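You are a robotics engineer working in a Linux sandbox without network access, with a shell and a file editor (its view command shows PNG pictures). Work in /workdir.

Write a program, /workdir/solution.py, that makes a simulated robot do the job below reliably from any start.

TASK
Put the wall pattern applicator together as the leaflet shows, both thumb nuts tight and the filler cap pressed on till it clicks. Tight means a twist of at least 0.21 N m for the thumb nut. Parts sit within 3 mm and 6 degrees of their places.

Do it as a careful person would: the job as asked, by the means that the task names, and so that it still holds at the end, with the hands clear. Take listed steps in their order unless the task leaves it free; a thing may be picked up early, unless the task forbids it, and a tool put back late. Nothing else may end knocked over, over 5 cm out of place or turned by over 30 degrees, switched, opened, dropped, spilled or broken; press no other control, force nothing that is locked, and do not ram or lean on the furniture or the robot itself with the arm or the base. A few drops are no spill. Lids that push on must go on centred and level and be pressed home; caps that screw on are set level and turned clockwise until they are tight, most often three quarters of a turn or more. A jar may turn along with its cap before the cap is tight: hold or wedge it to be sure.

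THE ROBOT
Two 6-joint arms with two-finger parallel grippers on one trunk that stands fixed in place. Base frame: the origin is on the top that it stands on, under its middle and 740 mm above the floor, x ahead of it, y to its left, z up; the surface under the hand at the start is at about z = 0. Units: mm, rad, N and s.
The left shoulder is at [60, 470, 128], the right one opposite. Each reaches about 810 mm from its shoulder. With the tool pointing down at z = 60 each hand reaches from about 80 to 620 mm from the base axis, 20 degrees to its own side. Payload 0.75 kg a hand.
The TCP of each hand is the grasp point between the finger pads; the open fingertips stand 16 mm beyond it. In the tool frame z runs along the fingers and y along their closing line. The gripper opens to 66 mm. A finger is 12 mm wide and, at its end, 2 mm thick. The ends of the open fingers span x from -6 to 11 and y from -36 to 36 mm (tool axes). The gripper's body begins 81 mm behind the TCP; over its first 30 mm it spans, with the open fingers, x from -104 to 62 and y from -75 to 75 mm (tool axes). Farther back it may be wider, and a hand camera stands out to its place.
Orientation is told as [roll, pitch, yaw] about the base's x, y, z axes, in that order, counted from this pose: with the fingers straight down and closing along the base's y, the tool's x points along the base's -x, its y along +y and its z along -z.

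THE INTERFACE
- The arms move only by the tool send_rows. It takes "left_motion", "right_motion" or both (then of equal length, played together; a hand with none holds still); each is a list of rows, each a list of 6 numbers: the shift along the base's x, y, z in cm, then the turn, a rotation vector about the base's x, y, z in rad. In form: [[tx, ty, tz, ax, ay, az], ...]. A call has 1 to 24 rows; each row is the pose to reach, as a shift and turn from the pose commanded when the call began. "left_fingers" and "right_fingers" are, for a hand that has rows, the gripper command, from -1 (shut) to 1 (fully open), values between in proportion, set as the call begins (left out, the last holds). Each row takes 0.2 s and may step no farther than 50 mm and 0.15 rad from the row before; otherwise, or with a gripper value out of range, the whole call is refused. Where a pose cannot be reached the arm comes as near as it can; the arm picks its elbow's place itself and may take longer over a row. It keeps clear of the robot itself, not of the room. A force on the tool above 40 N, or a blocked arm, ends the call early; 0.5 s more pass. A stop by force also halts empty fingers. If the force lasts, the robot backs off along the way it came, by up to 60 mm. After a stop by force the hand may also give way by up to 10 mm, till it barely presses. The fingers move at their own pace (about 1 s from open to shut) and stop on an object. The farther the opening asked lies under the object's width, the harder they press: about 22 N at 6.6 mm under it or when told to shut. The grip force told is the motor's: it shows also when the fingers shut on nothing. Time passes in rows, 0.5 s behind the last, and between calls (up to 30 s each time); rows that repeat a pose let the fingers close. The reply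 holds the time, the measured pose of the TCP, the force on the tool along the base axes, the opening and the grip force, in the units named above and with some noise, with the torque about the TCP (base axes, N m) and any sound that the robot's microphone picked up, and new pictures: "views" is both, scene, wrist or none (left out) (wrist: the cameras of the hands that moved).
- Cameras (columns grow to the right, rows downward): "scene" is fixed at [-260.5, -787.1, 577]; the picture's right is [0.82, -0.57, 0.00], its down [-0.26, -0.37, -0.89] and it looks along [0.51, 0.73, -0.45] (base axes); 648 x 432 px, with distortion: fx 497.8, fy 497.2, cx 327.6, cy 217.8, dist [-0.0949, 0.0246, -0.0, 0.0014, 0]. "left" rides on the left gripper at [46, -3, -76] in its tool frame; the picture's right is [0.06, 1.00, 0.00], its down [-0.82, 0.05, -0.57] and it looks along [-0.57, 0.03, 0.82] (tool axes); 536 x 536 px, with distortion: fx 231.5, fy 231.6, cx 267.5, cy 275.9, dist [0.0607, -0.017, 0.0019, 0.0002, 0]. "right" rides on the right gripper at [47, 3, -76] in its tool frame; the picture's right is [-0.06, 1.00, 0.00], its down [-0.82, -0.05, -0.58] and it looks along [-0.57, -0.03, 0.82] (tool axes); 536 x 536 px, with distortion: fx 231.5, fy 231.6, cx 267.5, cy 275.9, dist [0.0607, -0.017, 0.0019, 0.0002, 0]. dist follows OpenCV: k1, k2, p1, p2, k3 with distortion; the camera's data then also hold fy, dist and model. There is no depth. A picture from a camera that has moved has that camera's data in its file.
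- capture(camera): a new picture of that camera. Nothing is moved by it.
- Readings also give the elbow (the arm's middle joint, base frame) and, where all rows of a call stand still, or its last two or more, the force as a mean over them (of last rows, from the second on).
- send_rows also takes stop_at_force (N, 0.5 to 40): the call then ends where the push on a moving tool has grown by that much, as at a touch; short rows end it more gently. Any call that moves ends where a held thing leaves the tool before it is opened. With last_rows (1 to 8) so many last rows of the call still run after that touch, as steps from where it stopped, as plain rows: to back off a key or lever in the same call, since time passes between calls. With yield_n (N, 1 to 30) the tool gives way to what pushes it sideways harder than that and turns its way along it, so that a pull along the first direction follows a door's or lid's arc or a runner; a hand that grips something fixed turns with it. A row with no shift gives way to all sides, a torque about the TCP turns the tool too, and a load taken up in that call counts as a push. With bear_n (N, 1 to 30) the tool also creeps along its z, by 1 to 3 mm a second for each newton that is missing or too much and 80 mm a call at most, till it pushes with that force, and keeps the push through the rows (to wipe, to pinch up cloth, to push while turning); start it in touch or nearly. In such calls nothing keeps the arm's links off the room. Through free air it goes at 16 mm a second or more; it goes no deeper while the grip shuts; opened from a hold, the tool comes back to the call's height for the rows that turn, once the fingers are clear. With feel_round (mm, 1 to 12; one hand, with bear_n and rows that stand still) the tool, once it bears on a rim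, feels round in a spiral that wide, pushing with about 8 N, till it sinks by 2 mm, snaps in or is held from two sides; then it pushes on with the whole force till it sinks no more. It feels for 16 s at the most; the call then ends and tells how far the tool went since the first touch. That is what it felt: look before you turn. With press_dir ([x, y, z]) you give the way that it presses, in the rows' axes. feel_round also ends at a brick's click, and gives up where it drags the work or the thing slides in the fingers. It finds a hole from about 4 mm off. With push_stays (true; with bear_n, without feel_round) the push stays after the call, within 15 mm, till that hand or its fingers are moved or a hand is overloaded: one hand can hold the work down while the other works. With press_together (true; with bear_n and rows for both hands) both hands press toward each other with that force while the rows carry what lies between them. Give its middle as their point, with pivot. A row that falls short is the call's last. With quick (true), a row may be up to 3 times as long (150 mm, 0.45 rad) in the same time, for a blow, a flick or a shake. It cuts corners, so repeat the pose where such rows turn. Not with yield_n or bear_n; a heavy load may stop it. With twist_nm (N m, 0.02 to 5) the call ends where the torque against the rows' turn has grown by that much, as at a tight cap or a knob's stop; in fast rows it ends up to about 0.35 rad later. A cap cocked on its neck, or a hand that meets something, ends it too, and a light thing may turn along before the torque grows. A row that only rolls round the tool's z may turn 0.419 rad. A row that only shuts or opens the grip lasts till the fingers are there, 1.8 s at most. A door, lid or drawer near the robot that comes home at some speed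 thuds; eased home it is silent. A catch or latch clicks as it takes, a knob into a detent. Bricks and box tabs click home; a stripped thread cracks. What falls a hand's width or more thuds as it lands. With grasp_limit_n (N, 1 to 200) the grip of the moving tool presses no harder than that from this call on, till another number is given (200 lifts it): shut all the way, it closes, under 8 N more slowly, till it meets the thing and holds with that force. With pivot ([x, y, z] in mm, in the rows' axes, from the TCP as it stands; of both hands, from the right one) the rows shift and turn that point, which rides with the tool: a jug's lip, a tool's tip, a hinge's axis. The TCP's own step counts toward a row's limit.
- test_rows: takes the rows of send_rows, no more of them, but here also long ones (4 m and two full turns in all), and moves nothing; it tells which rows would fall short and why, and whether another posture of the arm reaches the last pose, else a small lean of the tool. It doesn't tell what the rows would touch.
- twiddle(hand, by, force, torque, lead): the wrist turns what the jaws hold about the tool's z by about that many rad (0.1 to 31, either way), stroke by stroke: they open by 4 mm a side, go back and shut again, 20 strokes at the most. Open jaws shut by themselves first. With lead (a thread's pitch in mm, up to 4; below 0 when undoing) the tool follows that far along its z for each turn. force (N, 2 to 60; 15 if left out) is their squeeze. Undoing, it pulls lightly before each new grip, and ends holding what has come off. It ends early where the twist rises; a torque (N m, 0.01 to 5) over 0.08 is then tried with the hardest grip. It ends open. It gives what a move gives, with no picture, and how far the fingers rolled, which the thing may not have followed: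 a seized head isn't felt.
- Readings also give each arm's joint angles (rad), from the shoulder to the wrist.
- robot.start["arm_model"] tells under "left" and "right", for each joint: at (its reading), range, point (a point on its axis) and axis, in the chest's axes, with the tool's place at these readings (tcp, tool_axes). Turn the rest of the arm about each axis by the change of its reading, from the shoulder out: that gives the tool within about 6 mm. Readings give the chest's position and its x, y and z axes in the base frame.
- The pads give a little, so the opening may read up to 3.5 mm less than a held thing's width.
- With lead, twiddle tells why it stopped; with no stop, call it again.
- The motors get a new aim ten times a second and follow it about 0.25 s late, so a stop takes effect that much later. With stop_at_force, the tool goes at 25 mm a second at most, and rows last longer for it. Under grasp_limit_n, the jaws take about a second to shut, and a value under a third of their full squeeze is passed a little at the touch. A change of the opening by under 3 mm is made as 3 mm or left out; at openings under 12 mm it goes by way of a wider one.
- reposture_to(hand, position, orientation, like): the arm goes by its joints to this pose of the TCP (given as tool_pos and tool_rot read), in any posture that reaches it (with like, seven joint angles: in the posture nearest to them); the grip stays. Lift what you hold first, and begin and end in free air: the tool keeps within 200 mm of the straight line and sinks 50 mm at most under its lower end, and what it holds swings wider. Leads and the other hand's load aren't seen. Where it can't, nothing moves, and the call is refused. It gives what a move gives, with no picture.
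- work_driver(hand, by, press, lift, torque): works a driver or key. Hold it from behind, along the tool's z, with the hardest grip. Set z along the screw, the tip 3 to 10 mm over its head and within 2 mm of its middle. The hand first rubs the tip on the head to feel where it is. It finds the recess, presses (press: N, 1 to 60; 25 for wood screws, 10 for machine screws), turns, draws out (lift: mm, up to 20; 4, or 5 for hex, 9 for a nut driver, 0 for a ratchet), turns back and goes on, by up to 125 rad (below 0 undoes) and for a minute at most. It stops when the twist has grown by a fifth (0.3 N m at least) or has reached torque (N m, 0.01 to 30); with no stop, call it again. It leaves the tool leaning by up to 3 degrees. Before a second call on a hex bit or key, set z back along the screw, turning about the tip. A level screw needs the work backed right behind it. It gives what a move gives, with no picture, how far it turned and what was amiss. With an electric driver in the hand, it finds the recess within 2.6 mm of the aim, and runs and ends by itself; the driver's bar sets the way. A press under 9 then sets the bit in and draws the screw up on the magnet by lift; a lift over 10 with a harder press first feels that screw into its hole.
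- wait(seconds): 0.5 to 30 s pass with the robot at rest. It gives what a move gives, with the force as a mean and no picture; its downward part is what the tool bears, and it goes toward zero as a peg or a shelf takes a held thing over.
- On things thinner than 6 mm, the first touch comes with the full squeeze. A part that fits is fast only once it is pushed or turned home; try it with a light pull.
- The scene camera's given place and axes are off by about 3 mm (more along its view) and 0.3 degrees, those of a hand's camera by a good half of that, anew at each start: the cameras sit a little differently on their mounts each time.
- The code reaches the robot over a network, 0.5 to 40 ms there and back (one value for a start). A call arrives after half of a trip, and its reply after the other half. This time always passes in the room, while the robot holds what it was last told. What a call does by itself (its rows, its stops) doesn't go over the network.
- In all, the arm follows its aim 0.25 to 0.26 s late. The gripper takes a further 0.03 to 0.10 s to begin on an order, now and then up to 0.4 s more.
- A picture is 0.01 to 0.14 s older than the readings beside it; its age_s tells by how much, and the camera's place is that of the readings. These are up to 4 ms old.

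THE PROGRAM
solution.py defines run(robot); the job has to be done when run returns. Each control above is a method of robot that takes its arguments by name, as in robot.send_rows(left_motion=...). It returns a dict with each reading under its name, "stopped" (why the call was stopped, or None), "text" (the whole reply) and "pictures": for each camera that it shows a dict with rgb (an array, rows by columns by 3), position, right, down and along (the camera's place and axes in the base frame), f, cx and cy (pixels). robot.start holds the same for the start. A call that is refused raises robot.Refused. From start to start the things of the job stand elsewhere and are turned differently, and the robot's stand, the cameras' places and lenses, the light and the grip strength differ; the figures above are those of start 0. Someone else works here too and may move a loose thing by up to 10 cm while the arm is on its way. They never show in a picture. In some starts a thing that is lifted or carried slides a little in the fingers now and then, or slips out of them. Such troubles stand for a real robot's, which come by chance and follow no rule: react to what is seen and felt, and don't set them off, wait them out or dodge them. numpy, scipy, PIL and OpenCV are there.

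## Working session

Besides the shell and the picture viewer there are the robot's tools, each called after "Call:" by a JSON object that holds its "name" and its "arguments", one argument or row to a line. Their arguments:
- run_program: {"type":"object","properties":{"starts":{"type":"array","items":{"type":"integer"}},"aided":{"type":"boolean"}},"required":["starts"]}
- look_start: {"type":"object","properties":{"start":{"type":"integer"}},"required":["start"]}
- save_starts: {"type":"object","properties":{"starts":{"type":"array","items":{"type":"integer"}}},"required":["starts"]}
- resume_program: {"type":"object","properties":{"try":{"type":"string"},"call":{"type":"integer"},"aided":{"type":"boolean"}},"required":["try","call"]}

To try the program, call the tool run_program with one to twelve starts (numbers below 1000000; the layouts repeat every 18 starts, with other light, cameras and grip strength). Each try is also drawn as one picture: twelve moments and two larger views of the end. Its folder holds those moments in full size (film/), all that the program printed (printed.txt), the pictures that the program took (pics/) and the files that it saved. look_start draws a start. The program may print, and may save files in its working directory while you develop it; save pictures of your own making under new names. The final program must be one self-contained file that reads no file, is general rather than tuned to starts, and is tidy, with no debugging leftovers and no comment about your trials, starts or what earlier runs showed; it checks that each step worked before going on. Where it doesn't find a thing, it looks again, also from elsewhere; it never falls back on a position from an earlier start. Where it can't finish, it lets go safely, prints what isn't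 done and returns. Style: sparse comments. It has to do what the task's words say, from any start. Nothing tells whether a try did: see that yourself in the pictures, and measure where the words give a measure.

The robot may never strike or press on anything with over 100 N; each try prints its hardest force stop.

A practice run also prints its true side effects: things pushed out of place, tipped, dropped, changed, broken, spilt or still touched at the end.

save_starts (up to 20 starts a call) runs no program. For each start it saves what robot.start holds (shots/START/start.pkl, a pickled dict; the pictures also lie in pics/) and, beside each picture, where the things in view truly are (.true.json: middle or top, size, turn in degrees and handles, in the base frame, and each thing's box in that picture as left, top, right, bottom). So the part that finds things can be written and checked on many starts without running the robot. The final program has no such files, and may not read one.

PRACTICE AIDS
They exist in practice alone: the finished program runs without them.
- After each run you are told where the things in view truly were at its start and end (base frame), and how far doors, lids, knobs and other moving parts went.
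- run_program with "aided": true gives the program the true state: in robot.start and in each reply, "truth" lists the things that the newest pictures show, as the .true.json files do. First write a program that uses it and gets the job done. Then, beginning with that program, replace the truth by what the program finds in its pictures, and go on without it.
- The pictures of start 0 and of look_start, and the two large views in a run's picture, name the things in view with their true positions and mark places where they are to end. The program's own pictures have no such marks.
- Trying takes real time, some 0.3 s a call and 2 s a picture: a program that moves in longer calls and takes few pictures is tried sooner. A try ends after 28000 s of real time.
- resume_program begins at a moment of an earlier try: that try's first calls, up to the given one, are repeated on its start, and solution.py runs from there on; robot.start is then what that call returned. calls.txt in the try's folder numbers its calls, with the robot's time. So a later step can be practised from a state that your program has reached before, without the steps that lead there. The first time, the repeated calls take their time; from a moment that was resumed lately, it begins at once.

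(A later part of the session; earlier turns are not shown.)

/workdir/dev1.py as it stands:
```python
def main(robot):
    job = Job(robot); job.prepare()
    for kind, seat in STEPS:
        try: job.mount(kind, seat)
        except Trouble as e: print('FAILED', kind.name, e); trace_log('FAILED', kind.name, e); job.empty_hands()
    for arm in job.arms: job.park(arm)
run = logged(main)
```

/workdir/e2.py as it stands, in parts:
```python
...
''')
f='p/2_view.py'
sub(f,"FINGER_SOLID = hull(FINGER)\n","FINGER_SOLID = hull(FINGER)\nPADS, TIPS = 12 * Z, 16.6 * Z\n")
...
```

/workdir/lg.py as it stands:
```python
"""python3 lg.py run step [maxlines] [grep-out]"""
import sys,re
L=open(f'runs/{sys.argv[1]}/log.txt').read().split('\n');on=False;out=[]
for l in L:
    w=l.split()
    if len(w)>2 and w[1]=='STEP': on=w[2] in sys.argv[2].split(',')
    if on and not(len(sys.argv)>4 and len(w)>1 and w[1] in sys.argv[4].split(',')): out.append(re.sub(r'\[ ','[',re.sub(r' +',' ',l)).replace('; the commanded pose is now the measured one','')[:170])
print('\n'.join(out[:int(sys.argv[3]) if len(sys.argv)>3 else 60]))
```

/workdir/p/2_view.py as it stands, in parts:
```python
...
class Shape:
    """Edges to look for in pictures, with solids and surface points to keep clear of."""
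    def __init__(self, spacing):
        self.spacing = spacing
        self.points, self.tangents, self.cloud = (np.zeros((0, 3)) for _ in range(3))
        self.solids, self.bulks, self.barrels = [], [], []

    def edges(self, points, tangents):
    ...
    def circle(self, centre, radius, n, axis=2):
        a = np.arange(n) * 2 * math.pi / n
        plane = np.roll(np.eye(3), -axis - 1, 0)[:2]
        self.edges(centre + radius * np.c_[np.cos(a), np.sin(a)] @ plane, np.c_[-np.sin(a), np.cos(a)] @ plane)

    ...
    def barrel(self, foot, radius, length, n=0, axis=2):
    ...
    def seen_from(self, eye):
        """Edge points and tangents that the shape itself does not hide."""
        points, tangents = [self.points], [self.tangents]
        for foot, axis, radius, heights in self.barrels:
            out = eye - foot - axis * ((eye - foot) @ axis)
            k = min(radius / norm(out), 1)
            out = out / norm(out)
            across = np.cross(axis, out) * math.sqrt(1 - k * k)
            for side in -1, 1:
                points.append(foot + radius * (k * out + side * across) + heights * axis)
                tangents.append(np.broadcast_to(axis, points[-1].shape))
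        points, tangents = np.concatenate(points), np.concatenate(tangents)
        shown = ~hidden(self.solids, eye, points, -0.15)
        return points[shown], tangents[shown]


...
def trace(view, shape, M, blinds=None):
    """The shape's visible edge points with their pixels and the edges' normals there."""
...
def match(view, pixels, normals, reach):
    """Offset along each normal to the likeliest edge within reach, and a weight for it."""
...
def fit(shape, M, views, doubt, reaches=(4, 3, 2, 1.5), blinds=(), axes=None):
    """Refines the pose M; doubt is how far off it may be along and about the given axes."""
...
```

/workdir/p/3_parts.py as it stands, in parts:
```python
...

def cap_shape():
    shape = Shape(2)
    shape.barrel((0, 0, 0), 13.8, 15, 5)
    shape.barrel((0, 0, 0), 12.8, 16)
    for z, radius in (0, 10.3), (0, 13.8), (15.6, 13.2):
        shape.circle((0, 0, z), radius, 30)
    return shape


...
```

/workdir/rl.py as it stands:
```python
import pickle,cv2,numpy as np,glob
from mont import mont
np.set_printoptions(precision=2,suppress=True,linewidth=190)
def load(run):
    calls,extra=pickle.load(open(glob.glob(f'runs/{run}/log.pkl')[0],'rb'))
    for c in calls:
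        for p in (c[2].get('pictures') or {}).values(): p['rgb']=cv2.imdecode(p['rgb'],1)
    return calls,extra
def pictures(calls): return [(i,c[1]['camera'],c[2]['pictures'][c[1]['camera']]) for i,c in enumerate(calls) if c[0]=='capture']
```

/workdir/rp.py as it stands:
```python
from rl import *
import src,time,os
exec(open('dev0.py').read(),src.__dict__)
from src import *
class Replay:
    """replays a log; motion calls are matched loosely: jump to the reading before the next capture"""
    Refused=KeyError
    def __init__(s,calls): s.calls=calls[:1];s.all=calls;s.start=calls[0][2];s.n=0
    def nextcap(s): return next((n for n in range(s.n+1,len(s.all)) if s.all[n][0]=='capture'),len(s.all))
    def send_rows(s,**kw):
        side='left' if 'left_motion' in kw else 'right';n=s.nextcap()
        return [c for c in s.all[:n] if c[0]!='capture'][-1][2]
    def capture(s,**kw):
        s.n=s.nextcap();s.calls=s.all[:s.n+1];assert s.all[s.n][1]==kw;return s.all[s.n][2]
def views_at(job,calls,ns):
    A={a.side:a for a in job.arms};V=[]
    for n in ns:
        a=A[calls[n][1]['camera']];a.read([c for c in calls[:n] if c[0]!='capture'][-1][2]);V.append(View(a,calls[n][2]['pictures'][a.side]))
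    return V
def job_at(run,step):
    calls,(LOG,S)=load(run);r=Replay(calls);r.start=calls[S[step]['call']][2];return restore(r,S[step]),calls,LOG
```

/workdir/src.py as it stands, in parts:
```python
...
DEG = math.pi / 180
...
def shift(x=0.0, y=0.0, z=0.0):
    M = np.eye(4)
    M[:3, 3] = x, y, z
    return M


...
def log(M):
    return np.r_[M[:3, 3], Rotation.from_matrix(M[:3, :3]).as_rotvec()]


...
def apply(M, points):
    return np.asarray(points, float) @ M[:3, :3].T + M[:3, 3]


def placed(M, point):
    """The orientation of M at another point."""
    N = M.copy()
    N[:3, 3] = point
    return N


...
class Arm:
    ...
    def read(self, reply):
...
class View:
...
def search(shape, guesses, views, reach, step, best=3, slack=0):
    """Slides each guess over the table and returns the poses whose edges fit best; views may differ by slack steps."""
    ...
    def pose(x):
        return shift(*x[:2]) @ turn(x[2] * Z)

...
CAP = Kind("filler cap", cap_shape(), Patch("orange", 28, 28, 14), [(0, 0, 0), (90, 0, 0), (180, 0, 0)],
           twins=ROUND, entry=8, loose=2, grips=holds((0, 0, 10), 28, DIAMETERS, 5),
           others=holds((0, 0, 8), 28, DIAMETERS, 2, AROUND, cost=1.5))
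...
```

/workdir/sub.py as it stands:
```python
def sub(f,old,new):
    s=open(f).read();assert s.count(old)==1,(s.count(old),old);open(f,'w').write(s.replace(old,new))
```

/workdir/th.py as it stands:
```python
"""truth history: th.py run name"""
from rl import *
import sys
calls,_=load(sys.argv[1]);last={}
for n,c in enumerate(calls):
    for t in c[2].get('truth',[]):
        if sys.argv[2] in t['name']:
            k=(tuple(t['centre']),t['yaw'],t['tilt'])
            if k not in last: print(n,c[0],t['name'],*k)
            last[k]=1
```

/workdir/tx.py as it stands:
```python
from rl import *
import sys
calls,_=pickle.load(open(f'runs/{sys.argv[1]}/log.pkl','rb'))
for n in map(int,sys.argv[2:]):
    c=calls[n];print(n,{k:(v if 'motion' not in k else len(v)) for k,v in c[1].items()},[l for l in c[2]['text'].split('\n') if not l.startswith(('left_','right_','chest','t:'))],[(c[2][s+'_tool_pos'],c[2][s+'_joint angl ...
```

View /workdir/v/a.png

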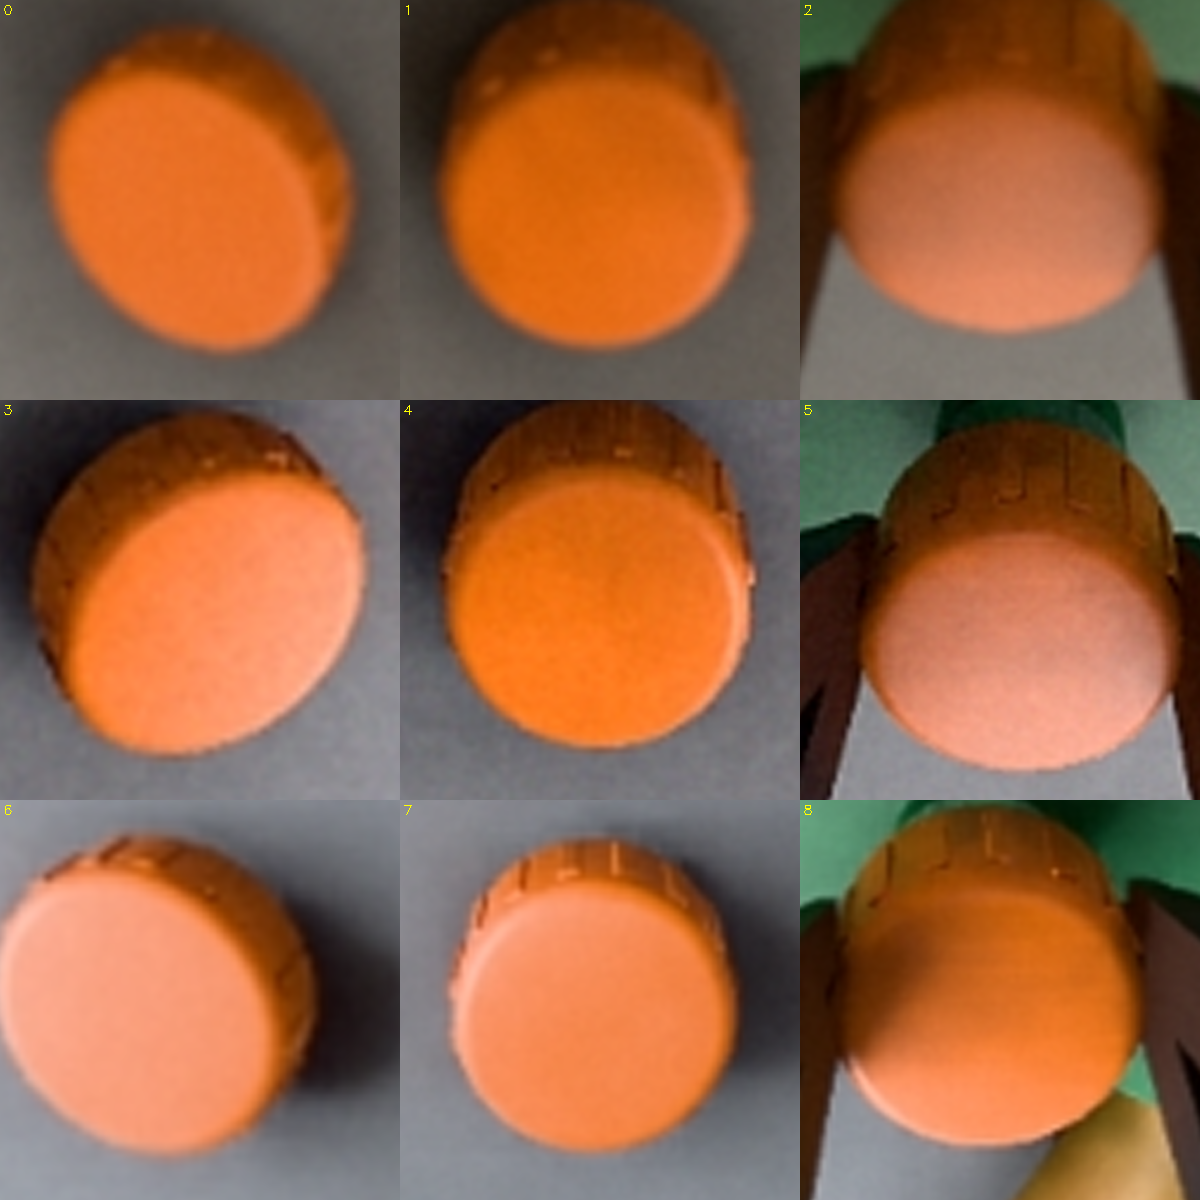

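```bash
cd /workdir && python3 - <<'E'
from sub import sub
sub('p/2_view.py','''        self.solids, self.bulks, self.barrels = [], [], []
''','''        self.solids, self.bulks, self.barrels, self.fillets = [], [], [], []
''')
sub('p/2_view.py','''        points, tangents = np.concatenate(points), np.concatenate(tangents)
''','''        for radius, z, rounding in self.fillets:
            out = np.array([(math.cos(a), math.sin(a), 0) for a in np.arange(0, 360, 9) * DEG])
            core = (radius - rounding) * out + (z - rounding) * Z
            slope = -((eye - core) * out).sum(1, keepdims=True) / (eye[2] - z + rounding + 1e-9)
            far = slope[:, 0] > 0
            points.append((core + rounding * (out + slope * Z) / np.hypot(1, slope))[far])
            tangents.append(np.cross(Z, out[far]))
        points, tangents = np.concatenate(points), np.concatenate(tangents)
''')
E
python3 build.py dev0.py dev1.py
cat > m26.py <<'E'
from rp import *
import glob
D=[]
if not os.path.exists('v/capviews.pkl'):
  for f in sorted(glob.glob('runs/02[78]_start*/log.txt')):
    run=f.split('/')[1];T=open(f).read()
    if 'pick filler' not in T: continue
    job,calls,LOG=job_at(run,14)
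    for e in LOG:
        if e[2]=='filler cap' and e[1] in('pick','load','seen'):
            ns=[n for n in range(e[0]+1) if calls[n][0]=='capture'][-2 if e[1]=='pick' else -1:]
            V=views_at(job,calls,ns)
            for v in V: v.arm=None
            D.append((run,e[0],e[1],V,e[7]))
  pickle.dump(D,open('v/capviews.pkl','wb'))
D=pickle.load(open('v/capviews.pkl','rb'))
def mk(R,rho,rb,zb,H=16,side=None):
    s=Shape(2);s.barrel((0,0,0),side or R,H-rho,4);s.barrel((0,0,0),R-rho,H);s.fillets.append((R,H,rho))
    s.solids[0]=s.solids[0]+[0,0,0,max(0,(side or R)-min(R,rb))]
    for r in 10.3,rb: s.circle((0,0,zb),r,40)
    return s
def ev(s,tags,v=False):
    out=[]
    for run,n,tag,V,M in D:
        if tag not in tags: continue
        M=placed(np.eye(4),apply(M,(0,0,8))-8*Z)
        f=fit(s,M,V,[4,4,4,.01,.01,.01],(4,3,2,1.5,1.5),axes=M@shift(z=8))
        r=np.concatenate([match(v,*trace(v,s,f.pose,())[1:],1.5)[0] for v in V])
        out.append((f.score,f.count,f.pose[2,3],np.median(abs(r))))
        if v: print(run,n,tag,'%.2f/%d z %.1f (was %.1f) res %.2f'%(f.score,f.count,f.pose[2,3],M[2,3],out[-1][3]))
    return np.mean(out,0)
if __name__=='__main__':
    print('old',ev(CAP.shape,['pick']),ev(CAP.shape,['load']))
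    for R in 13.6,13.8,14:
      for rho in 1,1.6,2.2:
        for rb in R-.4,R,R+.3:
            s=mk(R,rho,rb,0);print(R,rho,'%.1f'%rb,ev(s,['pick']),ev(s,['load']))
E
python3 m26.py 2>&1 | tail -30
```

```text
old [  0.64 108.29   4.89   0.5 ] [ 0.7  35.56 69.64  0.27]
13.6 1 13.2 [ 0.6  99.53  4.66  0.57] [ 0.89 34.17 70.07  0.19]
13.6 1 13.6 [ 0.72 99.29  4.43  0.39] [ 0.93 33.28 69.4   0.17]
13.6 1 13.9 [  0.76 102.     4.22   0.35] [ 0.94 33.78 68.92  0.16]
13.6 1.6 13.2 [ 0.58 99.06  5.16  0.57] [ 0.9  34.28 70.64  0.2 ]
13.6 1.6 13.6 [ 0.69 98.88  4.96  0.44] [ 0.94 33.17 69.97  0.18]
13.6 1.6 13.9 [  0.75 101.76   4.76   0.37] [ 0.93 33.61 69.48  0.17]
13.6 2.2 13.2 [ 0.54 98.94  5.64  0.62] [ 0.9  34.17 71.24  0.2 ]
13.6 2.2 13.6 [ 0.65 98.65  5.44  0.5 ] [ 0.93 33.28 70.56  0.17]
13.6 2.2 13.9 [  0.73 101.53   5.28   0.41] [ 0.93 33.67 70.04  0.17]
13.8 1 13.4 [ 0.71 99.47  4.02  0.45] [ 0.9  33.17 69.26  0.19]
13.8 1 13.8 [ 0.79 99.18  3.78  0.33] [ 0.93 32.5  68.59  0.17]
13.8 1 14.1 [  0.78 101.88   3.58   0.39] [ 0.94 33.11 68.09  0.17]
13.8 1.6 13.4 [ 0.69 99.12  4.55  0.46] [ 0.91 33.17 69.84  0.18]
13.8 1.6 13.8 [ 0.79 98.82  4.26  0.36] [ 0.93 32.56 69.16  0.17]
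13.8 1.6 14.1 [  0.79 101.53   4.12   0.36] [ 0.93 32.94 68.64  0.17]
13.8 2.2 13.4 [ 0.64 99.    5.04  0.5 ] [ 0.9  33.06 70.41  0.18]
13.8 2.2 13.8 [ 0.76 98.65  4.77  0.37] [ 0.94 32.28 69.72  0.17]
13.8 2.2 14.1 [  0.8  101.29   4.68   0.34] [ 0.92 32.89 69.21  0.17]
14 1 13.6 [ 0.79 99.47  3.34  0.36] [ 0.91 32.61 68.46  0.18]
14 1 14.0 [ 0.8  99.29  3.12  0.35] [ 0.93 32.17 67.76  0.16]
14 1 14.3 [  0.72 101.76   2.92   0.44] [ 0.93 32.67 67.26  0.17]
14 1.6 13.6 [ 0.77 99.12  3.83  0.37] [ 0.91 32.44 69.04  0.18]
14 1.6 14.0 [ 0.82 98.88  3.63  0.34] [ 0.94 31.78 68.33  0.17]
14 1.6 14.3 [  0.76 101.41   3.42   0.4 ] [ 0.93 32.44 67.82  0.18]
14 2.2 13.6 [ 0.74 98.88  4.34  0.4 ] [ 0.9  32.28 69.65  0.18]
14 2.2 14.0 [ 0.82 98.53  4.14  0.32] [ 0.94 31.72 68.88  0.17]
14 2.2 14.3 [  0.78 101.06   3.98   0.38] [ 0.92 32.28 68.38  0.18]
```

```bash
cd /workdir && cat > m27.py <<'E'
from m26 import *
for R,rho,rb,side in (14,1.8,14,14),(14,1.8,14,14.2),(14.1,1.8,14.1,14.1),(14.2,2.2,14.2,14.2),(13.9,1.5,13.9,14.2),(14.2,1.6,14,14.2):
    s=mk(R,rho,rb,0,side=side);print(R,rho,rb,side,ev(s,['pick']),ev(s,['load']),ev(s,['seen']))
ev(mk(14,1.8,14,0),['pick','seen'],True)
E
python3 m27.py 2>&1 | tail -60
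```

```text
14 1.8 14 14 [ 0.82 98.82  3.8   0.34] [ 0.94 31.78 68.51  0.16] [ 0.87 49.31 57.43  0.18]
14 1.8 14 14.2 [ 0.84 98.88  3.78  0.32] [ 0.94 31.72 68.48  0.16] [ 0.89 49.38 57.43  0.16]
14.1 1.8 14.1 14.1 [ 0.82 98.76  3.48  0.35] [ 0.93 31.61 68.1   0.17] [ 0.88 49.34 56.83  0.18]
14.2 2.2 14.2 14.2 [ 0.81 98.41  3.45  0.35] [ 0.93 31.39 68.05  0.17] [ 0.88 49.28 56.71  0.17]
13.9 1.5 13.9 14.2 [ 0.84 98.88  3.83  0.32] [ 0.93 32.11 68.61  0.18] [ 0.89 49.48 57.66  0.17]
14.2 1.6 14 14.2 [ 0.81 99.06  3.09  0.34] [ 0.93 31.83 67.87  0.16] [ 0.88 49.55 56.5   0.19]
027_start198 635 pick 0.76/100 z -0.1 (was 0.4) res 0.46
027_start198 667 seen 0.78/50 z 58.2 (was 57.5) res 0.37
027_start198 687 seen 0.88/49 z 56.5 (was 57.0) res 0.10
027_start206 672 pick 0.77/100 z 1.6 (was 2.3) res 0.33
027_start206 695 seen 0.84/50 z 57.1 (was 57.6) res 0.24
027_start206 710 seen 0.90/49 z 55.6 (was 55.8) res 0.24
027_start210 651 pick 0.59/100 z 1.4 (was 2.3) res 0.62
027_start210 673 seen 0.72/50 z 58.2 (was 58.6) res 0.37
027_start210 691 seen 0.90/50 z 57.1 (was 57.5) res 0.21
028_start217 693 pick 0.94/100 z 1.0 (was 2.7) res 0.13
028_start217 716 seen 0.92/50 z 57.9 (was 57.5) res 0.13
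028_start217 730 seen 0.90/50 z 56.9 (was 57.6) res 0.15
028_start218 779 pick 0.90/100 z 2.3 (was 3.4) res 0.38
028_start218 802 seen 0.90/50 z 59.3 (was 60.4) res 0.12
028_start218 819 seen 0.92/50 z 57.6 (was 58.3) res 0.19
028_start219 660 pick 0.84/85 z 1.6 (was 3.1) res 0.21
028_start219 738 pick 0.92/99 z -0.8 (was 0.6) res 0.23
028_start219 763 seen 0.98/50 z 57.7 (was 58.9) res 0.14
028_start219 778 seen 0.98/49 z 56.5 (was 54.6) res 0.10
028_start220 615 pick 0.83/100 z -0.6 (was -0.2) res 0.28
028_start220 647 seen 0.82/50 z 58.5 (was 58.5) res 0.10
028_start220 661 seen 0.90/49 z 57.0 (was 57.6) res 0.13
028_start221 705 pick 0.89/100 z 1.5 (was 2.6) res 0.31
028_start221 728 seen 0.88/50 z 58.2 (was 58.4) res 0.15
028_start221 742 seen 0.92/50 z 56.7 (was 57.7) res 0.15
028_start223 619 pick 0.84/100 z -0.4 (was 0.3) res 0.29
028_start223 645 seen 0.86/50 z 58.4 (was 57.9) res 0.18
028_start223 656 seen 0.80/50 z 57.4 (was 58.6) res 0.14
028_start225 754 pick 0.91/99 z -0.1 (was 1.5) res 0.21
028_start225 800 seen 0.80/35 z 57.0 (was 58.0) res 0.20
028_start225 819 seen 0.86/51 z 56.6 (was 57.6) res 0.22
028_start225 836 seen 0.86/50 z 57.0 (was 57.8) res 0.14
028_start225 856 seen 0.94/50 z 56.8 (was 57.7) res 0.16
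028_start225 878 pick 0.84/99 z 57.0 (was 58.3) res 0.16
028_start225 900 seen 0.80/50 z 57.2 (was 59.7) res 0.23
028_start225 911 seen 0.92/50 z 56.7 (was 57.5) res 0.17
028_start227 708 pick 0.45/100 z -2.7 (was -0.7) res 0.90
028_start227 726 pick 0.86/99 z 0.4 (was 1.2) res 0.21
028_start227 745 seen 0.92/50 z 58.2 (was 57.7) res 0.17
028_start227 759 seen 0.88/50 z 57.3 (was 58.3) res 0.12
028_start230 685 pick 0.90/99 z -0.6 (was 0.8) res 0.34
028_start230 706 seen 0.82/50 z 57.3 (was 57.7) res 0.23
028_start232 719 pick 0.83/100 z 2.6 (was 3.1) res 0.38
028_start232 745 pick 0.92/100 z 0.3 (was 1.9) res 0.26
028_start232 770 seen 0.86/49 z 59.1 (was 59.9) res 0.14
028_start232 786 seen 0.92/49 z 57.5 (was 57.5) res 0.18
```

```bash
cd /workdir && python3 - <<'E'
from sub import sub
sub('p/3_parts.py' if 'def cap_shape' in open('p/3_parts.py').read() else 'p/2_view.py','''    shape.barrel((0, 0, 0), 13.8, 15, 5)
    shape.barrel((0, 0, 0), 12.8, 16)
    for z, radius in (0, 10.3), (0, 13.8), (15.6, 13.2):
        shape.circle((0, 0, z), radius, 30)
''','''    shape.barrel((0, 0, 0), 14.1, 14, 4)
    shape.barrel((0, 0, 0), 12.2, 16)
    shape.fillets.append((14.05, 16, 1.8))
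    for radius in 10.3, 14.05:
        shape.circle((0, 0, 0), radius, 40)
''')
E
python3 lg.py 028_start225 14 90 plan,aligned,gripped,frame,entered | sed -n '5,75p' | cut -c1-130; python3 lg.py 028_start230 14 90 plan,aligned,gripped,frame,entered | tail -16 | cut -c1-150
```

```text
764 load filler cap score 0.84/37 [-1.39 0. 1.12 -0.02 -5.34 -0. ]
777 felt [-2.51 -0.01 5.3 0.27 -1.46 -1.45] [3.4 -1.6 7.8] ['the right tool went since the first touch: [-2.1, 1.2, -0.4]']
795 sunk [-1.44 -0.17 4.74 0.23 0.2 0.35] [-0.8 -0.6 10.4]
796 more [-1.69 -0.29 3.02 0.28 0.17 0.35] [-1.4 0.6 13.6]
800 seen filler cap score 0.79/38 [-0. -0.2 1.43 -0.3 0.74 -0. ]
800 truth filler cap [384.0, -119.0, 64.0] yaw 18.0 tilt 0
806 press [0.44 -0.36 -1.13] [1.1 0.6 11.1] []
807 press [0.44 -0.36 -1.13] [2.5 2.6 11.2] []
808 press [0.14 -0.21 -1.43] [2.2 2.9 14.7] []
809 press [0.18 -0.25 -1.53] [2.2 2.9 19.6] []
810 press [0.08 -0.25 -1.53] [3.4 3.5 22.8] []
811 press [0.04 -0.21 -1.63] [5.7 6.7 25.7] []
812 press [-0.02 -0.26 -1.64] [6.4 8.2 28.7] []
813 press [-0.07 -0.23 -1.74] [10.1 10.5 33. ] []
814 press [-0.17 -0.33 -1.84] [8.1 10.4 35.5] []
819 seen filler cap score 0.62/55 [-0.46 -0.47 2.85 0.72 -0.02 -0. ]
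819 truth filler cap [384.0, -119.0, 64.0] yaw 18.0 tilt 0
824 press [-0.46 0.3 -0.95] [0.1 0.6 10.1] ['stops so far: 1, the hardest at 42 N']
825 press [-0.53 0.33 -0.97] [2.5 2.1 13.4] ['stops so far: 1, the hardest at 42 N']
826 press [-0.54 0.28 -1.07] [1.6 2.3 15.9] ['stops so far: 1, the hardest at 42 N']
827 press [-0.63 0.38 -1.07] [4.2 4.5 19.5] ['stops so far: 1, the hardest at 42 N']
828 press [-0.63 0.38 -1.17] [6.5 6.8 21.3] ['stops so far: 1, the hardest at 42 N']
829 press [-0.59 0.35 -1.26] [6. 6.8 28.2] ['stops so far: 1, the hardest at 42 N']
830 press [-0.69 0.25 -1.26] [5.8 7. 31.9] ['stops so far: 1, the hardest at 42 N']
831 press [-0.93 0.38 -1.47] [7.3 8.8 34.8] ['stops so far: 1, the hardest at 42 N']
836 seen filler cap score 0.67/55 [-0.43 -0.59 2.78 0.47 -0.03 -0. ]
836 truth filler cap [384.0, -119.0, 64.0] yaw 18.0 tilt 0
843 press [0.21 -0.09 -0.99] [0.2 1.5 6.2] ['stops so far: 2, the hardest at 42 N']
844 press [0.17 -0.06 -1.1 ] [0.8 1.1 9.7] ['stops so far: 2, the hardest at 42 N']
845 press [0.13 -0.02 -1.11] [2.6 4.2 13.6] ['stops so far: 2, the hardest at 42 N']
846 press [0.13 -0.02 -1.21] [2.1 4.3 18.2] ['stops so far: 2, the hardest at 42 N']
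847 press [0.13 -0.02 -1.21] [3.4 5.2 21.8] ['stops so far: 2, the hardest at 42 N']
848 press [0.07 0.04 -1.3 ] [5.6 6.8 25.7] ['stops so far: 2, the hardest at 42 N']
849 press [-0.03 -0.06 -1.4 ] [7.3 9.2 28.9] ['stops so far: 2, the hardest at 42 N']
850 press [-0.03 -0.06 -1.4 ] [6.7 8.1 32. ] ['stops so far: 2, the hardest at 42 N']
851 press [-0.07 -0.02 -1.51] [9.2 8.9 34.4] ['stops so far: 2, the hardest at 42 N']
856 seen filler cap score 0.71/55 [-0.51 -0.56 2.81 0.35 -0.08 -0. ]
856 truth filler cap [384.0, -119.0, 64.0] yaw 18.0 tilt 0
861 press [-0.33 -0.08 -1.11] [-1.1 -0.6 9.1] ['stops so far: 3, the hardest at 42 N']
862 press [-0.33 -0.08 -1.21] [-1.5 0.2 13.7] ['stops so far: 3, the hardest at 42 N']
863 press [-0.4 -0.03 -1.22] [2.2 2.3 16.4] ['stops so far: 3, the hardest at 42 N']
864 press [-0.4 -0.03 -1.32] [1.4 3.2 22.8] ['stops so far: 3, the hardest at 42 N']
865 press [-0.4 -0.03 -1.32] [3.6 4.9 24.7] ['stops so far: 3, the hardest at 42 N']
866 press [-0.45 -0.06 -1.42] [3.9 4.5 30.2] ['stops so far: 3, the hardest at 42 N']
867 press [-0.45 -0.06 -1.42] [4.4 5. 32.2] ['stops so far: 3, the hardest at 42 N']
868 press [-0.55 -0.06 -1.52] [8. 8.5 36.6] ['stops so far: 3, the hardest at 42 N']
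869 press [-0.69 -0.03 -1.52] [6.5 8.1 38.5] ['stops so far: 3, the hardest at 42 N']
872 TROUBLE filler cap the cap does not click
878 pick filler cap score 0.74/109 [-0.89 0.37 0.64 -0.6 2.91 -10.01]
878 last 0.83 54 [378.69 -120.39 58.3 ] filler cap [384.0, -119.0, 64.0] yaw 18.0 tilt 0
888 slide? filler cap score 0.84/37 [0.53 -0.01 -1.14 -0.01 2.6 -0. ]
888 load filler cap score 0.84/37 [0.53 -0.01 -1.14 -0.01 2.6 -0. ]
896 sunk [0.13 -0.19 3.21 0.44 -1.12 -0.16] [-1.3 -0.4 3.8]
900 seen filler cap score 0.78/54 [-0.08 -0.26 4.11 1.56 -0.78 0. ]
900 truth filler cap [385.0, -120.0, 66.0] yaw 88.0 tilt 0
905 press [-0.13 0.05 -1.82] [1.3 0.4 8. ] ['stops so far: 3, the hardest at 42 N']
906 press [-0.75 -0.78 -2.09] [0.2 0.7 11.3] ['stops so far: 3, the hardest at 42 N']
907 press [-0.55 -0.43 -3.02] [2. 3.4 12.8] ['heard: snap', 'stops so far: 3, the hardest at 42 N']
911 seen filler cap score 0.67/54 [-0.6 0.15 2.67 0.3 -0.33 0. ]
911 truth filler cap [385.0, -120.0, 64.0] yaw 88.0 tilt 0

681 STEP 14 filler cap t 1364.50
685 pick filler cap score 0.78/110 [-1.84 -0.41 0.79 0.04 0.1 -0.01]
685 last 0.85 55 [311.86 -219.64 0.79] filler cap [313.0, -217.0, 8.0] yaw -106.0 tilt 0
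696 slide? filler cap score 0.76/37 [-0.41 0.02 0.14 -0.04 3.09 0. ]
696 load filler cap score 0.69/36 [-0.19 -0.03 -0.27 0. 0.62 -0. ]
702 sunk [-0.26 -0.39 2.45 0.28 0.16 0.05] [1.2 4.9 5.2]
706 seen filler cap score 0.77/48 [-0.37 -0.08 2.37 -0.99 0.34 0. ]
706 truth filler cap [435.0, 30.0, 66.0] yaw -168.0 tilt 0
714 press [-2.2 -3.84 -0.2 ] [-3.7 -4.2 -0.5] []
715 press [-2.55 -4.16 -0.37] [-3.6 -4. 2. ] []
716 press [-3.05 -4.74 -1.26] [-1.8 -2.2 6. ] []
717 press [-2.92 -4.29 -1.42] [-2.3 -2.1 9.6] []
718 press [-2.72 -3.69 -1.97] [3.7 4.4 16.4] ['heard: snap']
719 TROUBLE filler cap out of reach
719 FAILED filler cap out of reach
```

```bash
cd /workdir && python3 tx.py 028_start230 $(seq 707 723) | cut -c1-220; grep -h "heard" runs/02[78]_start*/log.txt | cut -c1-110; python3 - <<'E'
import pickle,glob,re
for f in sorted(glob.glob('runs/02[8]_start*/log.pkl')):
    calls,_=pickle.load(open(f,'rb'))
    print(f[5:17],[(n,re.search('heard:.*',c[2]['text']).group()[7:]) for n,c in enumerate(calls) if 'heard:' in (c[2].get('text') or '')])
E
```

```text
707 {'right_motion': 15, 'right_fingers': -1.0} ["right joints allow a turn about the tool's z of: [2.967, -2.967]"] [([436.9, 33.8, 117.8], [0.909, 0.939, 0.0, 0.459, 0.061, 1.459, 0.01])]
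708 {'right_motion': 10} ["right joints allow a turn about the tool's z of: [2.967, -2.967]"] [([437.2, 32.9, 95.1], [0.909, 0.922, 0.0, 0.565, 0.059, 1.377, 0.003])]
709 {'right_motion': 10} ["right joints allow a turn about the tool's z of: [2.967, -2.967]"] [([437.4, 32.8, 95.5], [0.908, 0.944, 0.0, 0.517, 0.059, 1.414, 0.007])]
710 {'right_motion': 10} ["right joints allow a turn about the tool's z of: [2.967, -2.967]"] [([438.2, 33.2, 97.6], [0.908, 0.96, 0.0, 0.482, 0.058, 1.436, 0.007])]
711 {'right_motion': 10} ["right joints allow a turn about the tool's z of: [2.967, -2.967]"] [([437.7, 32.4, 100.3], [0.908, 0.949, 0.0, 0.494, 0.058, 1.435, 0.009])]
712 {'right_motion': 10} ["right joints allow a turn about the tool's z of: [2.967, -2.967]"] [([437.7, 33.2, 101.1], [0.909, 0.955, 0.0, 0.478, 0.058, 1.442, 0.01])]
713 {'right_motion': 5} ["right joints allow a turn about the tool's z of: [2.967, -2.967]"] [([437.7, 33.2, 95.6], [0.909, 0.941, 0.0, 0.525, 0.058, 1.405, 0.009])]
714 {'right_motion': 3} ["right joints allow a turn about the tool's z of: [2.967, -2.967]"] [([435.2, 29.5, 95.4], [0.909, 0.918, 0.0, 0.569, 0.058, 1.396, 0.003])]
715 {'right_motion': 3} ["right joints allow a turn about the tool's z of: [2.967, -2.967]"] [([434.9, 29.3, 95.2], [0.909, 0.925, 0.0, 0.557, 0.058, 1.408, 0.003])]
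716 {'right_motion': 3} ["right joints allow a turn about the tool's z of: [2.967, -2.967]"] [([434.4, 28.7, 94.3], [0.909, 0.922, 0.0, 0.565, 0.058, 1.403, 0.003])]
717 {'right_motion': 3} ["right joints allow a turn about the tool's z of: [2.967, -2.967]"] [([434.6, 29.3, 94.1], [0.908, 0.935, 0.0, 0.538, 0.059, 1.422, 0.003])]
718 {'right_motion': 3} ["right joints allow a turn about the tool's z of: [2.967, -2.967]", 'heard: snap'] [([434.8, 29.8, 93.6], [0.908, 0.932, 0.0, 0.546, 0.059, 1.414, 0.003])]
719 {'right_motion': 1} ["right joints allow a turn about the tool's z of: [2.967, -2.967]"] [([435.3, 29.8, 93.9], [0.908, 0.927, 0.0, 0.555, 0.059, 1.405, 0.003])]
720 {'right_motion': 1} ["right joints allow a turn about the tool's z of: [2.967, -2.967]"] [([435.4, 29.5, 94.0], [0.908, 0.927, 0.0, 0.555, 0.058, 1.407, 0.003])]
721 {'right_motion': 1, 'right_fingers': -0.7575757575757576} ["right joints allow a turn about the tool's z of: [2.967, -2.967]"] [([435.5, 28.7, 95.6], [0.908, 0.922, 0.0, 0.56, 0.054, 1.405, 0.003])]
722 {'right_motion': 24} ["right joints allow a turn about the tool's z of: [2.967, -2.967]"] [([263.4, -553.5, 299.6], [-0.442, -0.442, 0.0, 1.763, 0.059, 1.803, -0.009])]
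723 {'right_motion': 5} ["right joints allow a turn about the tool's z of: [2.967, -2.967]"] [([254.5, -553.1, 297.6], [-0.457, -0.466, 0.0, 1.787, 0.058, 1.81, -0.007])]
683 press [-1.7  -3.67 -1.81] [ 9.5 13.6 31.4] ['heard: snap']
706 press [-0.77 -1.56 -1.63] [ 8.2 10.9 25.4] ['heard: snap']
687 press [-0.49 -3.15 -0.97] [ 6.2  9.6 23.3] ['heard: snap']
726 press [-1.14 -1.28 -1.19] [ 4.   4.9 15.9] ['heard: snap']
815 press [-0.67 -0.36 -3.13] [ 8.   7.7 24. ] ['heard: snap']
774 press [-0.89  0.66 -2.44] [ 6.1 -5.8 19.7] ['heard: snap']
657 press [-2.55 -3.85 -2.05] [ 2.4  4.1 16.6] ['heard: snap']
738 press [-2.44  2.26 -1.85] [ 7.2 -8.2 16.8] ['heard: snap', 'stops so far: 5, the hardest at 49 N']
652 press [ 0.04  0.16 -0.49] [ 4.  -3.  14.8] ['heard: snap']
907 press [-0.55 -0.43 -3.02] [ 2.   3.4 12.8] ['heard: snap', 'stops so far: 3, the hardest at 42 N']
755 press [-0.47  0.65 -0.88] [ 2.9 -3.3 21.5] ['heard: snap', 'stops so far: 1, the hardest at 44 N']
718 press [-2.72 -3.69 -1.97] [ 3.7  4.4 16.4] ['heard: snap']
782 press [-0.65  0.83 -1.98] [ 9.  -5.8 21.8] ['heard: snap', 'stops so far: 8, the hardest at 54 N']
028_start217 [(726, 'snap')]
028_start218 [(815, 'snap')]
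028_start219 [(774, 'snap')]
028_start220 [(657, 'snap')]
028_start221 [(738, 'snap')]
028_start223 [(652, 'snap')]
028_start225 [(237, 'thud'), (429, 'thud'), (796, 'snap'), (886, 'pop'), (907, 'snap')]
028_start227 [(755, 'snap')]
028_start230 [(718, 'snap')]
028_start232 [(782, 'snap')]
```

```bash
cd /workdir && python3 th.py 028_start230 filler | tail -3; ls runs/028_start230/film | tail -4
```

```text
717 send_rows filler cap (435.0, 29.0, 65.0) -168.0 4
718 send_rows filler cap (435.0, 29.0, 64.0) -168.0 2
719 send_rows filler cap (435.0, 30.0, 64.0) -168.0 0
08_893s.png
09_1044s.png
10_1264s.png
11_1441s.png
```

View /workdir/runs/028_start230/film.png

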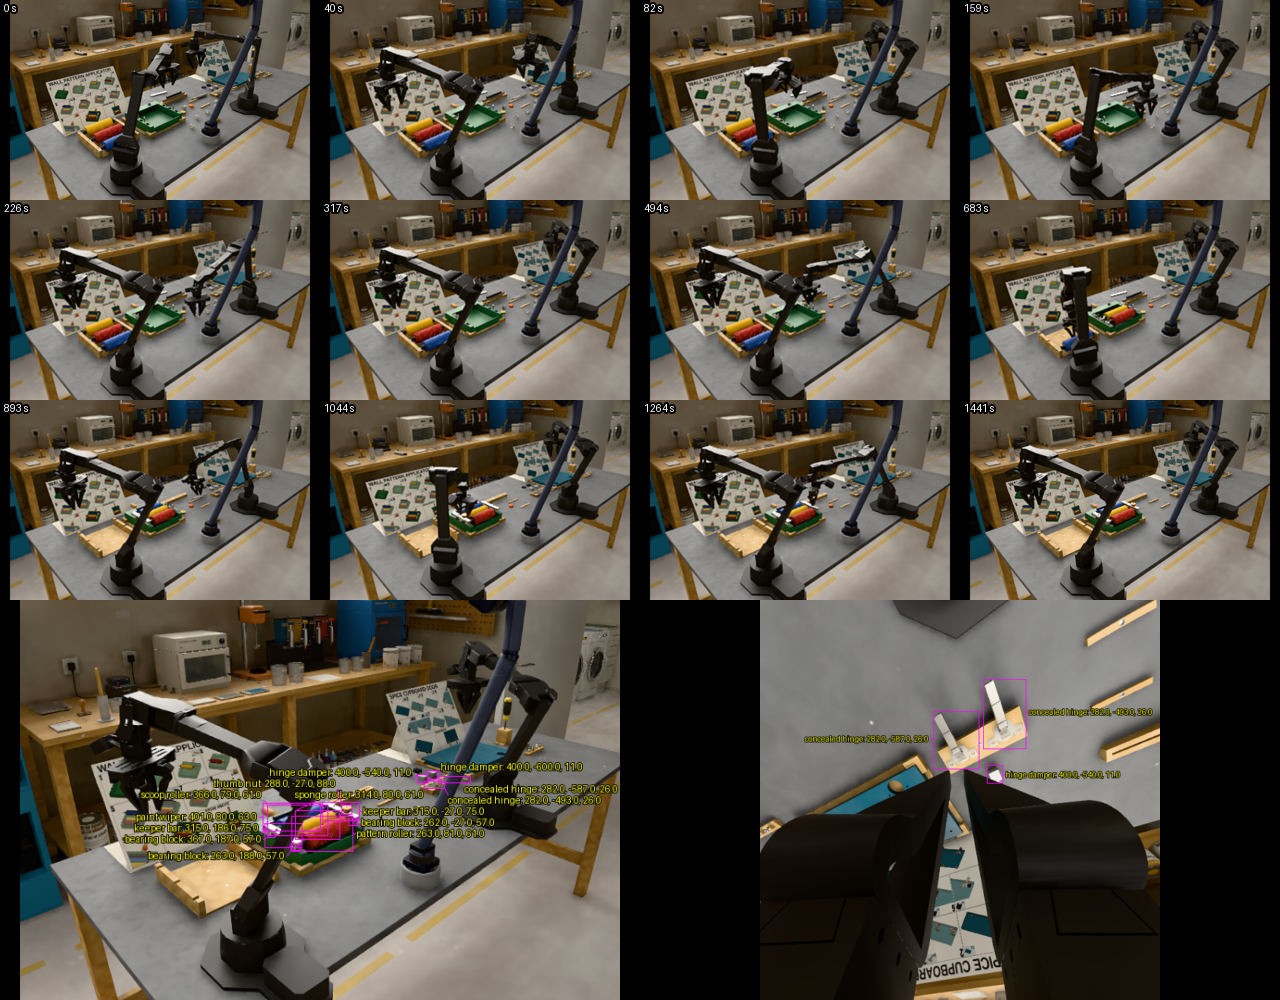

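```bash
cd /workdir && python3 lg.py 028_start221 10 70 aligned,frame,entered | cut -c1-170 | head -32; python3 tx.py 028_start221 $(seq 438 447) | sed 's/"right joints allow[^"]*",\?//' | cut -c1-250; python3 th.py 028_start221 keeper | head -20
```

```text
403 STEP 10 keeper bar t 755.70
403 plan keeper bar True left [-0.5 -0. -0.87] 0.81 [314.95 186.71 70. ] [0. 0. 1.]
410 pick keeper bar score 0.85/326 [-1.16 0.11 1.66 0.1 -0.06 -0.13]
410 last 0.98 123 [103.19 -194.19 1.67] keeper bar [102.0, -193.0, 5.0] yaw 160.0 tilt 0
410 plan keeper bar True left [-0.5 -0. -0.87] 0.81 [314.95 186.71 70. ] [0. 0. 1.]
419 gripped 18.90 33.00 [-1.6 -1.55 -0.38 0. -0.01 0. ] [0.4 1.9 8.3]
423 slide? keeper bar score 0.92/108 [0.22 -0.03 -1.69 0. -0.12 0.5 ]
423 load keeper bar score 0.87/107 [-0.15 -0.04 -1.28 -0. -0.02 0.47]
428 sunk [0.86 0.47 1.03 -0.02 -0.15 -0.11] [1.2 -0.2 1.8]
432 seen keeper bar score 0.99/102 [0.31 0.13 0. -0.39 0.05 -0. ]
432 truth keeper bar [315.0, 186.0, 75.0] yaw -90.0 tilt 0
438 {'camera': 'right'} ['taken'] []
439 {'right_motion': 1, 'right_fingers': -0.1515151515151515} [] [([339.5, -339.6, 53.3], [0.646, -0.12, 0.0, 2.414, -0.571, 0.641, -0.56])]
440 {'right_motion': 4} [] [([322.8, -343.6, 40.7], [0.726, -0.145, 0.0, 2.541, -0.838, 0.571, -0.218])]
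441 {'right_motion': 4} [] [([328.8, -343.7, 31.1], [0.709, -0.098, 0.0, 2.534, -0.887, 0.538, -0.175])]
442 {'right_motion': 10} [] [([335.8, -340.5, 34.6], [0.7, -0.091, 0.0, 2.515, -0.887, 0.532, -0.182])]
443 {'right_motion': 10} [] [([331.7, -344.1, 27.6], [0.698, -0.084, 0.0, 2.543, -0.937, 0.51, -0.126])]
444 {'right_motion': 7} [] [([334.4, -344.9, 20.4], [0.695, -0.049, 0.0, 2.543, -1.0, 0.494, -0.051])]
445 {'right_motion': 4} [ 'stops so far: 1, the hardest at 49 N', 'stopped in row 2 (right hand): the force on the tool passed its limit at 49 N (the readings are from after the stop); the commanded pose is now the measured one'] [([334.6, -344.5, 20
446 {'right_motion': 1} [ 'stops so far: 1, the hardest at 49 N'] [([334.2, -344.5, 20.5], [0.696, -0.051, 0.0, 2.545, -1.004, 0.492, -0.049])]
447 {'right_motion': 1, 'right_fingers': 0.07878787878787885} [ 'stops so far: 1, the hardest at 49 N'] [([337.0, -344.0, 22.1], [0.693, -0.052, 0.0, 2.541, -1.012, 0.49, -0.049])]
0 start keeper bar (102.0, -193.0, 5.0) 160.0 0
0 start keeper bar (347.0, -337.0, 9.0) 9.0 30
419 send_rows keeper bar (100.0, -192.0, 5.0) 160.0 0
420 send_rows keeper bar (101.0, -192.0, 28.0) 160.0 0
421 send_rows keeper bar (315.0, 179.0, 111.0) -90.0 1
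422 send_rows keeper bar (315.0, 186.0, 107.0) -89.0 0
424 send_rows keeper bar (316.0, 187.0, 101.0) -90.0 0
425 send_rows keeper bar (319.0, 190.0, 100.0) -89.0 0
426 send_rows keeper bar (316.0, 187.0, 97.0) -90.0 1
427 send_rows keeper bar (315.0, 187.0, 89.0) -90.0 0
428 send_rows keeper bar (316.0, 187.0, 75.0) -90.0 0
429 send_rows keeper bar (315.0, 187.0, 75.0) -90.0 0
430 send_rows keeper bar (315.0, 186.0, 75.0) -90.0 0
517 send_rows keeper bar (345.0, -337.0, 9.0) 9.0 25
518 send_rows keeper bar (335.0, -339.0, 32.0) 9.0 25
519 send_rows keeper bar (315.0, -27.0, 112.0) -90.0 0
520 send_rows keeper bar (314.0, -27.0, 107.0) -90.0 0
522 send_rows keeper bar (316.0, -28.0, 101.0) -90.0 0
523 send_rows keeper bar (312.0, -25.0, 101.0) -90.0 1
524 send_rows keeper bar (316.0, -27.0, 98.0) -90.0 1
```

```bash
cd /workdir && python3 lg.py 028_start232 9 70 aligned,frame,entered | cut -c1-170 | head -22; python3 tx.py 028_start232 $(seq 360 373) | sed 's/"right joints allow[^"]*",\?//' | cut -c1-250; python3 th.py 028_start232 wiper | head -20
```

```text
359 STEP 9 wiper t 678.20
359 plan wiper False right [-0. 0. -1.] 1.62 [300. 0. 190.] [0.71 0. 0.71]
365 pick wiper score 0.71/435 [-1.65 1.51 0.19 0.22 -0.05 -0.72]
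365 last 0.68 209 [234.1 -323.32 -0.02] paint wiper [225.0, -301.0, 5.0] yaw 180.0 tilt 81
365 plan wiper False right [-0.02 -0. -1. ] 1.18 [300. 0. 190.] [0.71 0. 0.71]
371 TROUBLE wiper stopped in row 8 (right hand): the force on the tool passed its limit at 45 N (the readings are from after the stop)
374 plan wiper False right [-0.02 -0. -1. ] 2.67 [300. 0. 190.] [0.71 0. 0.71]
378 pick wiper score 0.71/421 [-0.95 -0.43 -0.22 0.02 -0.07 -0.35]
378 last 0.74 197 [233.69 -323.4 -0.99] paint wiper [225.0, -301.0, 5.0] yaw 180.0 tilt 81
378 plan wiper False right [-0.02 -0. -1. ] 2.68 [300. 0. 190.] [0.71 0. 0.71]
386 TROUBLE wiper stopped in row 11 (right hand): the force on the tool passed its limit at 54 N (the readings are from after the stop)
389 plan wiper False right [0.02 0. -1. ] 2.45 [220. -100. 190.] [0.71 0. 0.71]
394 pick wiper score 0.65/422 [1.13 -1.04 -0.29 -0.15 0.12 1.68]
394 last 0.58 209 [232.63 -323.86 0.06] paint wiper [225.0, -301.0, 5.0] yaw 180.0 tilt 81
394 plan wiper False right [-0.01 -0. -1. ] 2.05 [220. -100. 190.] [0.71 0. 0.71]
400 TROUBLE wiper stopped in row 9 (right hand): the force on the tool passed its limit at 43 N (the readings are from after the stop)
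403 plan wiper False right [-0.01 -0. -1. ] 3.53 [220. -100. 190.] [0.71 0. 0.71]
407 pick wiper score 0.71/376 [-0.11 -0.22 0.33 -0.21 0.1 0.09]
407 last 0.64 163 [232.4 -323.53 0.01] paint wiper [225.0, -301.0, 5.0] yaw 180.0 tilt 81
407 plan wiper False right [-0.01 -0. -1. ] 3.53 [220. -100. 190.] [0.71 0. 0.71]
412 TROUBLE wiper stopped in row 13 (right hand): the force on the tool passed its limit at 46 N (the readings are from after the stop)
415 plan wiper False right [0.01 0. -1. ] 4.62 [300. 0. 190.] [0.71 0. 0.71]
360 {'left_motion': 24} ["left joints allow a turn about the tool's z of: [2.967, -3.142]"] [([251.7, 564.0, 297.2], [-0.398, -0.461, 0.0, 1.784, -0.065, 1.806, -0.08])]
361 {'left_motion': 4} ["left joints allow a turn about the tool's z of: [2.967, -3.142]"] [([251.5, 564.3, 297.1], [-0.4, -0.461, 0.0, 1.785, -0.065, 1.806, -0.08])]
362 {'right_motion': 19, 'right_fingers': 1.0} [] [([146.0, -281.8, 91.4], [1.14, -0.36, 0.0, 2.412, 0.003, 1.136, 1.143])]
363 {'camera': 'right'} ['taken'] []
364 {'right_motion': 5, 'right_fingers': 1.0} [] [([194.2, -309.3, 46.8], [0.876, -0.248, 0.0, 2.492, -0.002, 0.944, 0.881])]
365 {'camera': 'right'} ['taken'] []
366 {'right_motion': 1, 'right_fingers': 0.8636363636363635} [] [([193.9, -310.3, 46.3], [0.874, -0.248, 0.0, 2.494, -0.002, 0.946, 0.88])]
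367 {'right_motion': 4} [] [([195.0, -308.4, 38.9], [0.885, -0.227, 0.0, 2.506, -0.012, 0.902, 0.894])]
368 {'right_motion': 4} [] [([195.4, -308.9, 28.3], [0.881, -0.194, 0.0, 2.52, -0.014, 0.857, 0.894])]
369 {'right_motion': 10} [] [([195.4, -310.2, 26.2], [0.876, -0.192, 0.0, 2.531, -0.012, 0.841, 0.894])]
370 {'right_motion': 10} [] [([195.1, -310.0, 22.8], [0.878, -0.183, 0.0, 2.536, -0.012, 0.826, 0.895])]
371 {'right_motion': 9} [ 'stops so far: 1, the hardest at 45 N', 'stopped in row 8 (right hand): the force on the tool passed its limit at 45 N (the readings are from after the stop); the commanded pose is now the measured one'] [([195.5, -309.1, 16
372 {'right_motion': 1} [ 'stops so far: 1, the hardest at 45 N'] [([195.3, -308.9, 16.3], [0.878, -0.159, 0.0, 2.543, -0.007, 0.792, 0.892])]
373 {'right_motion': 1, 'right_fingers': 1.0} [ 'stops so far: 1, the hardest at 45 N'] [([195.7, -309.3, 16.3], [0.878, -0.159, 0.0, 2.543, -0.012, 0.794, 0.894])]
0 start paint wiper (225.0, -301.0, 5.0) 180.0 81
```

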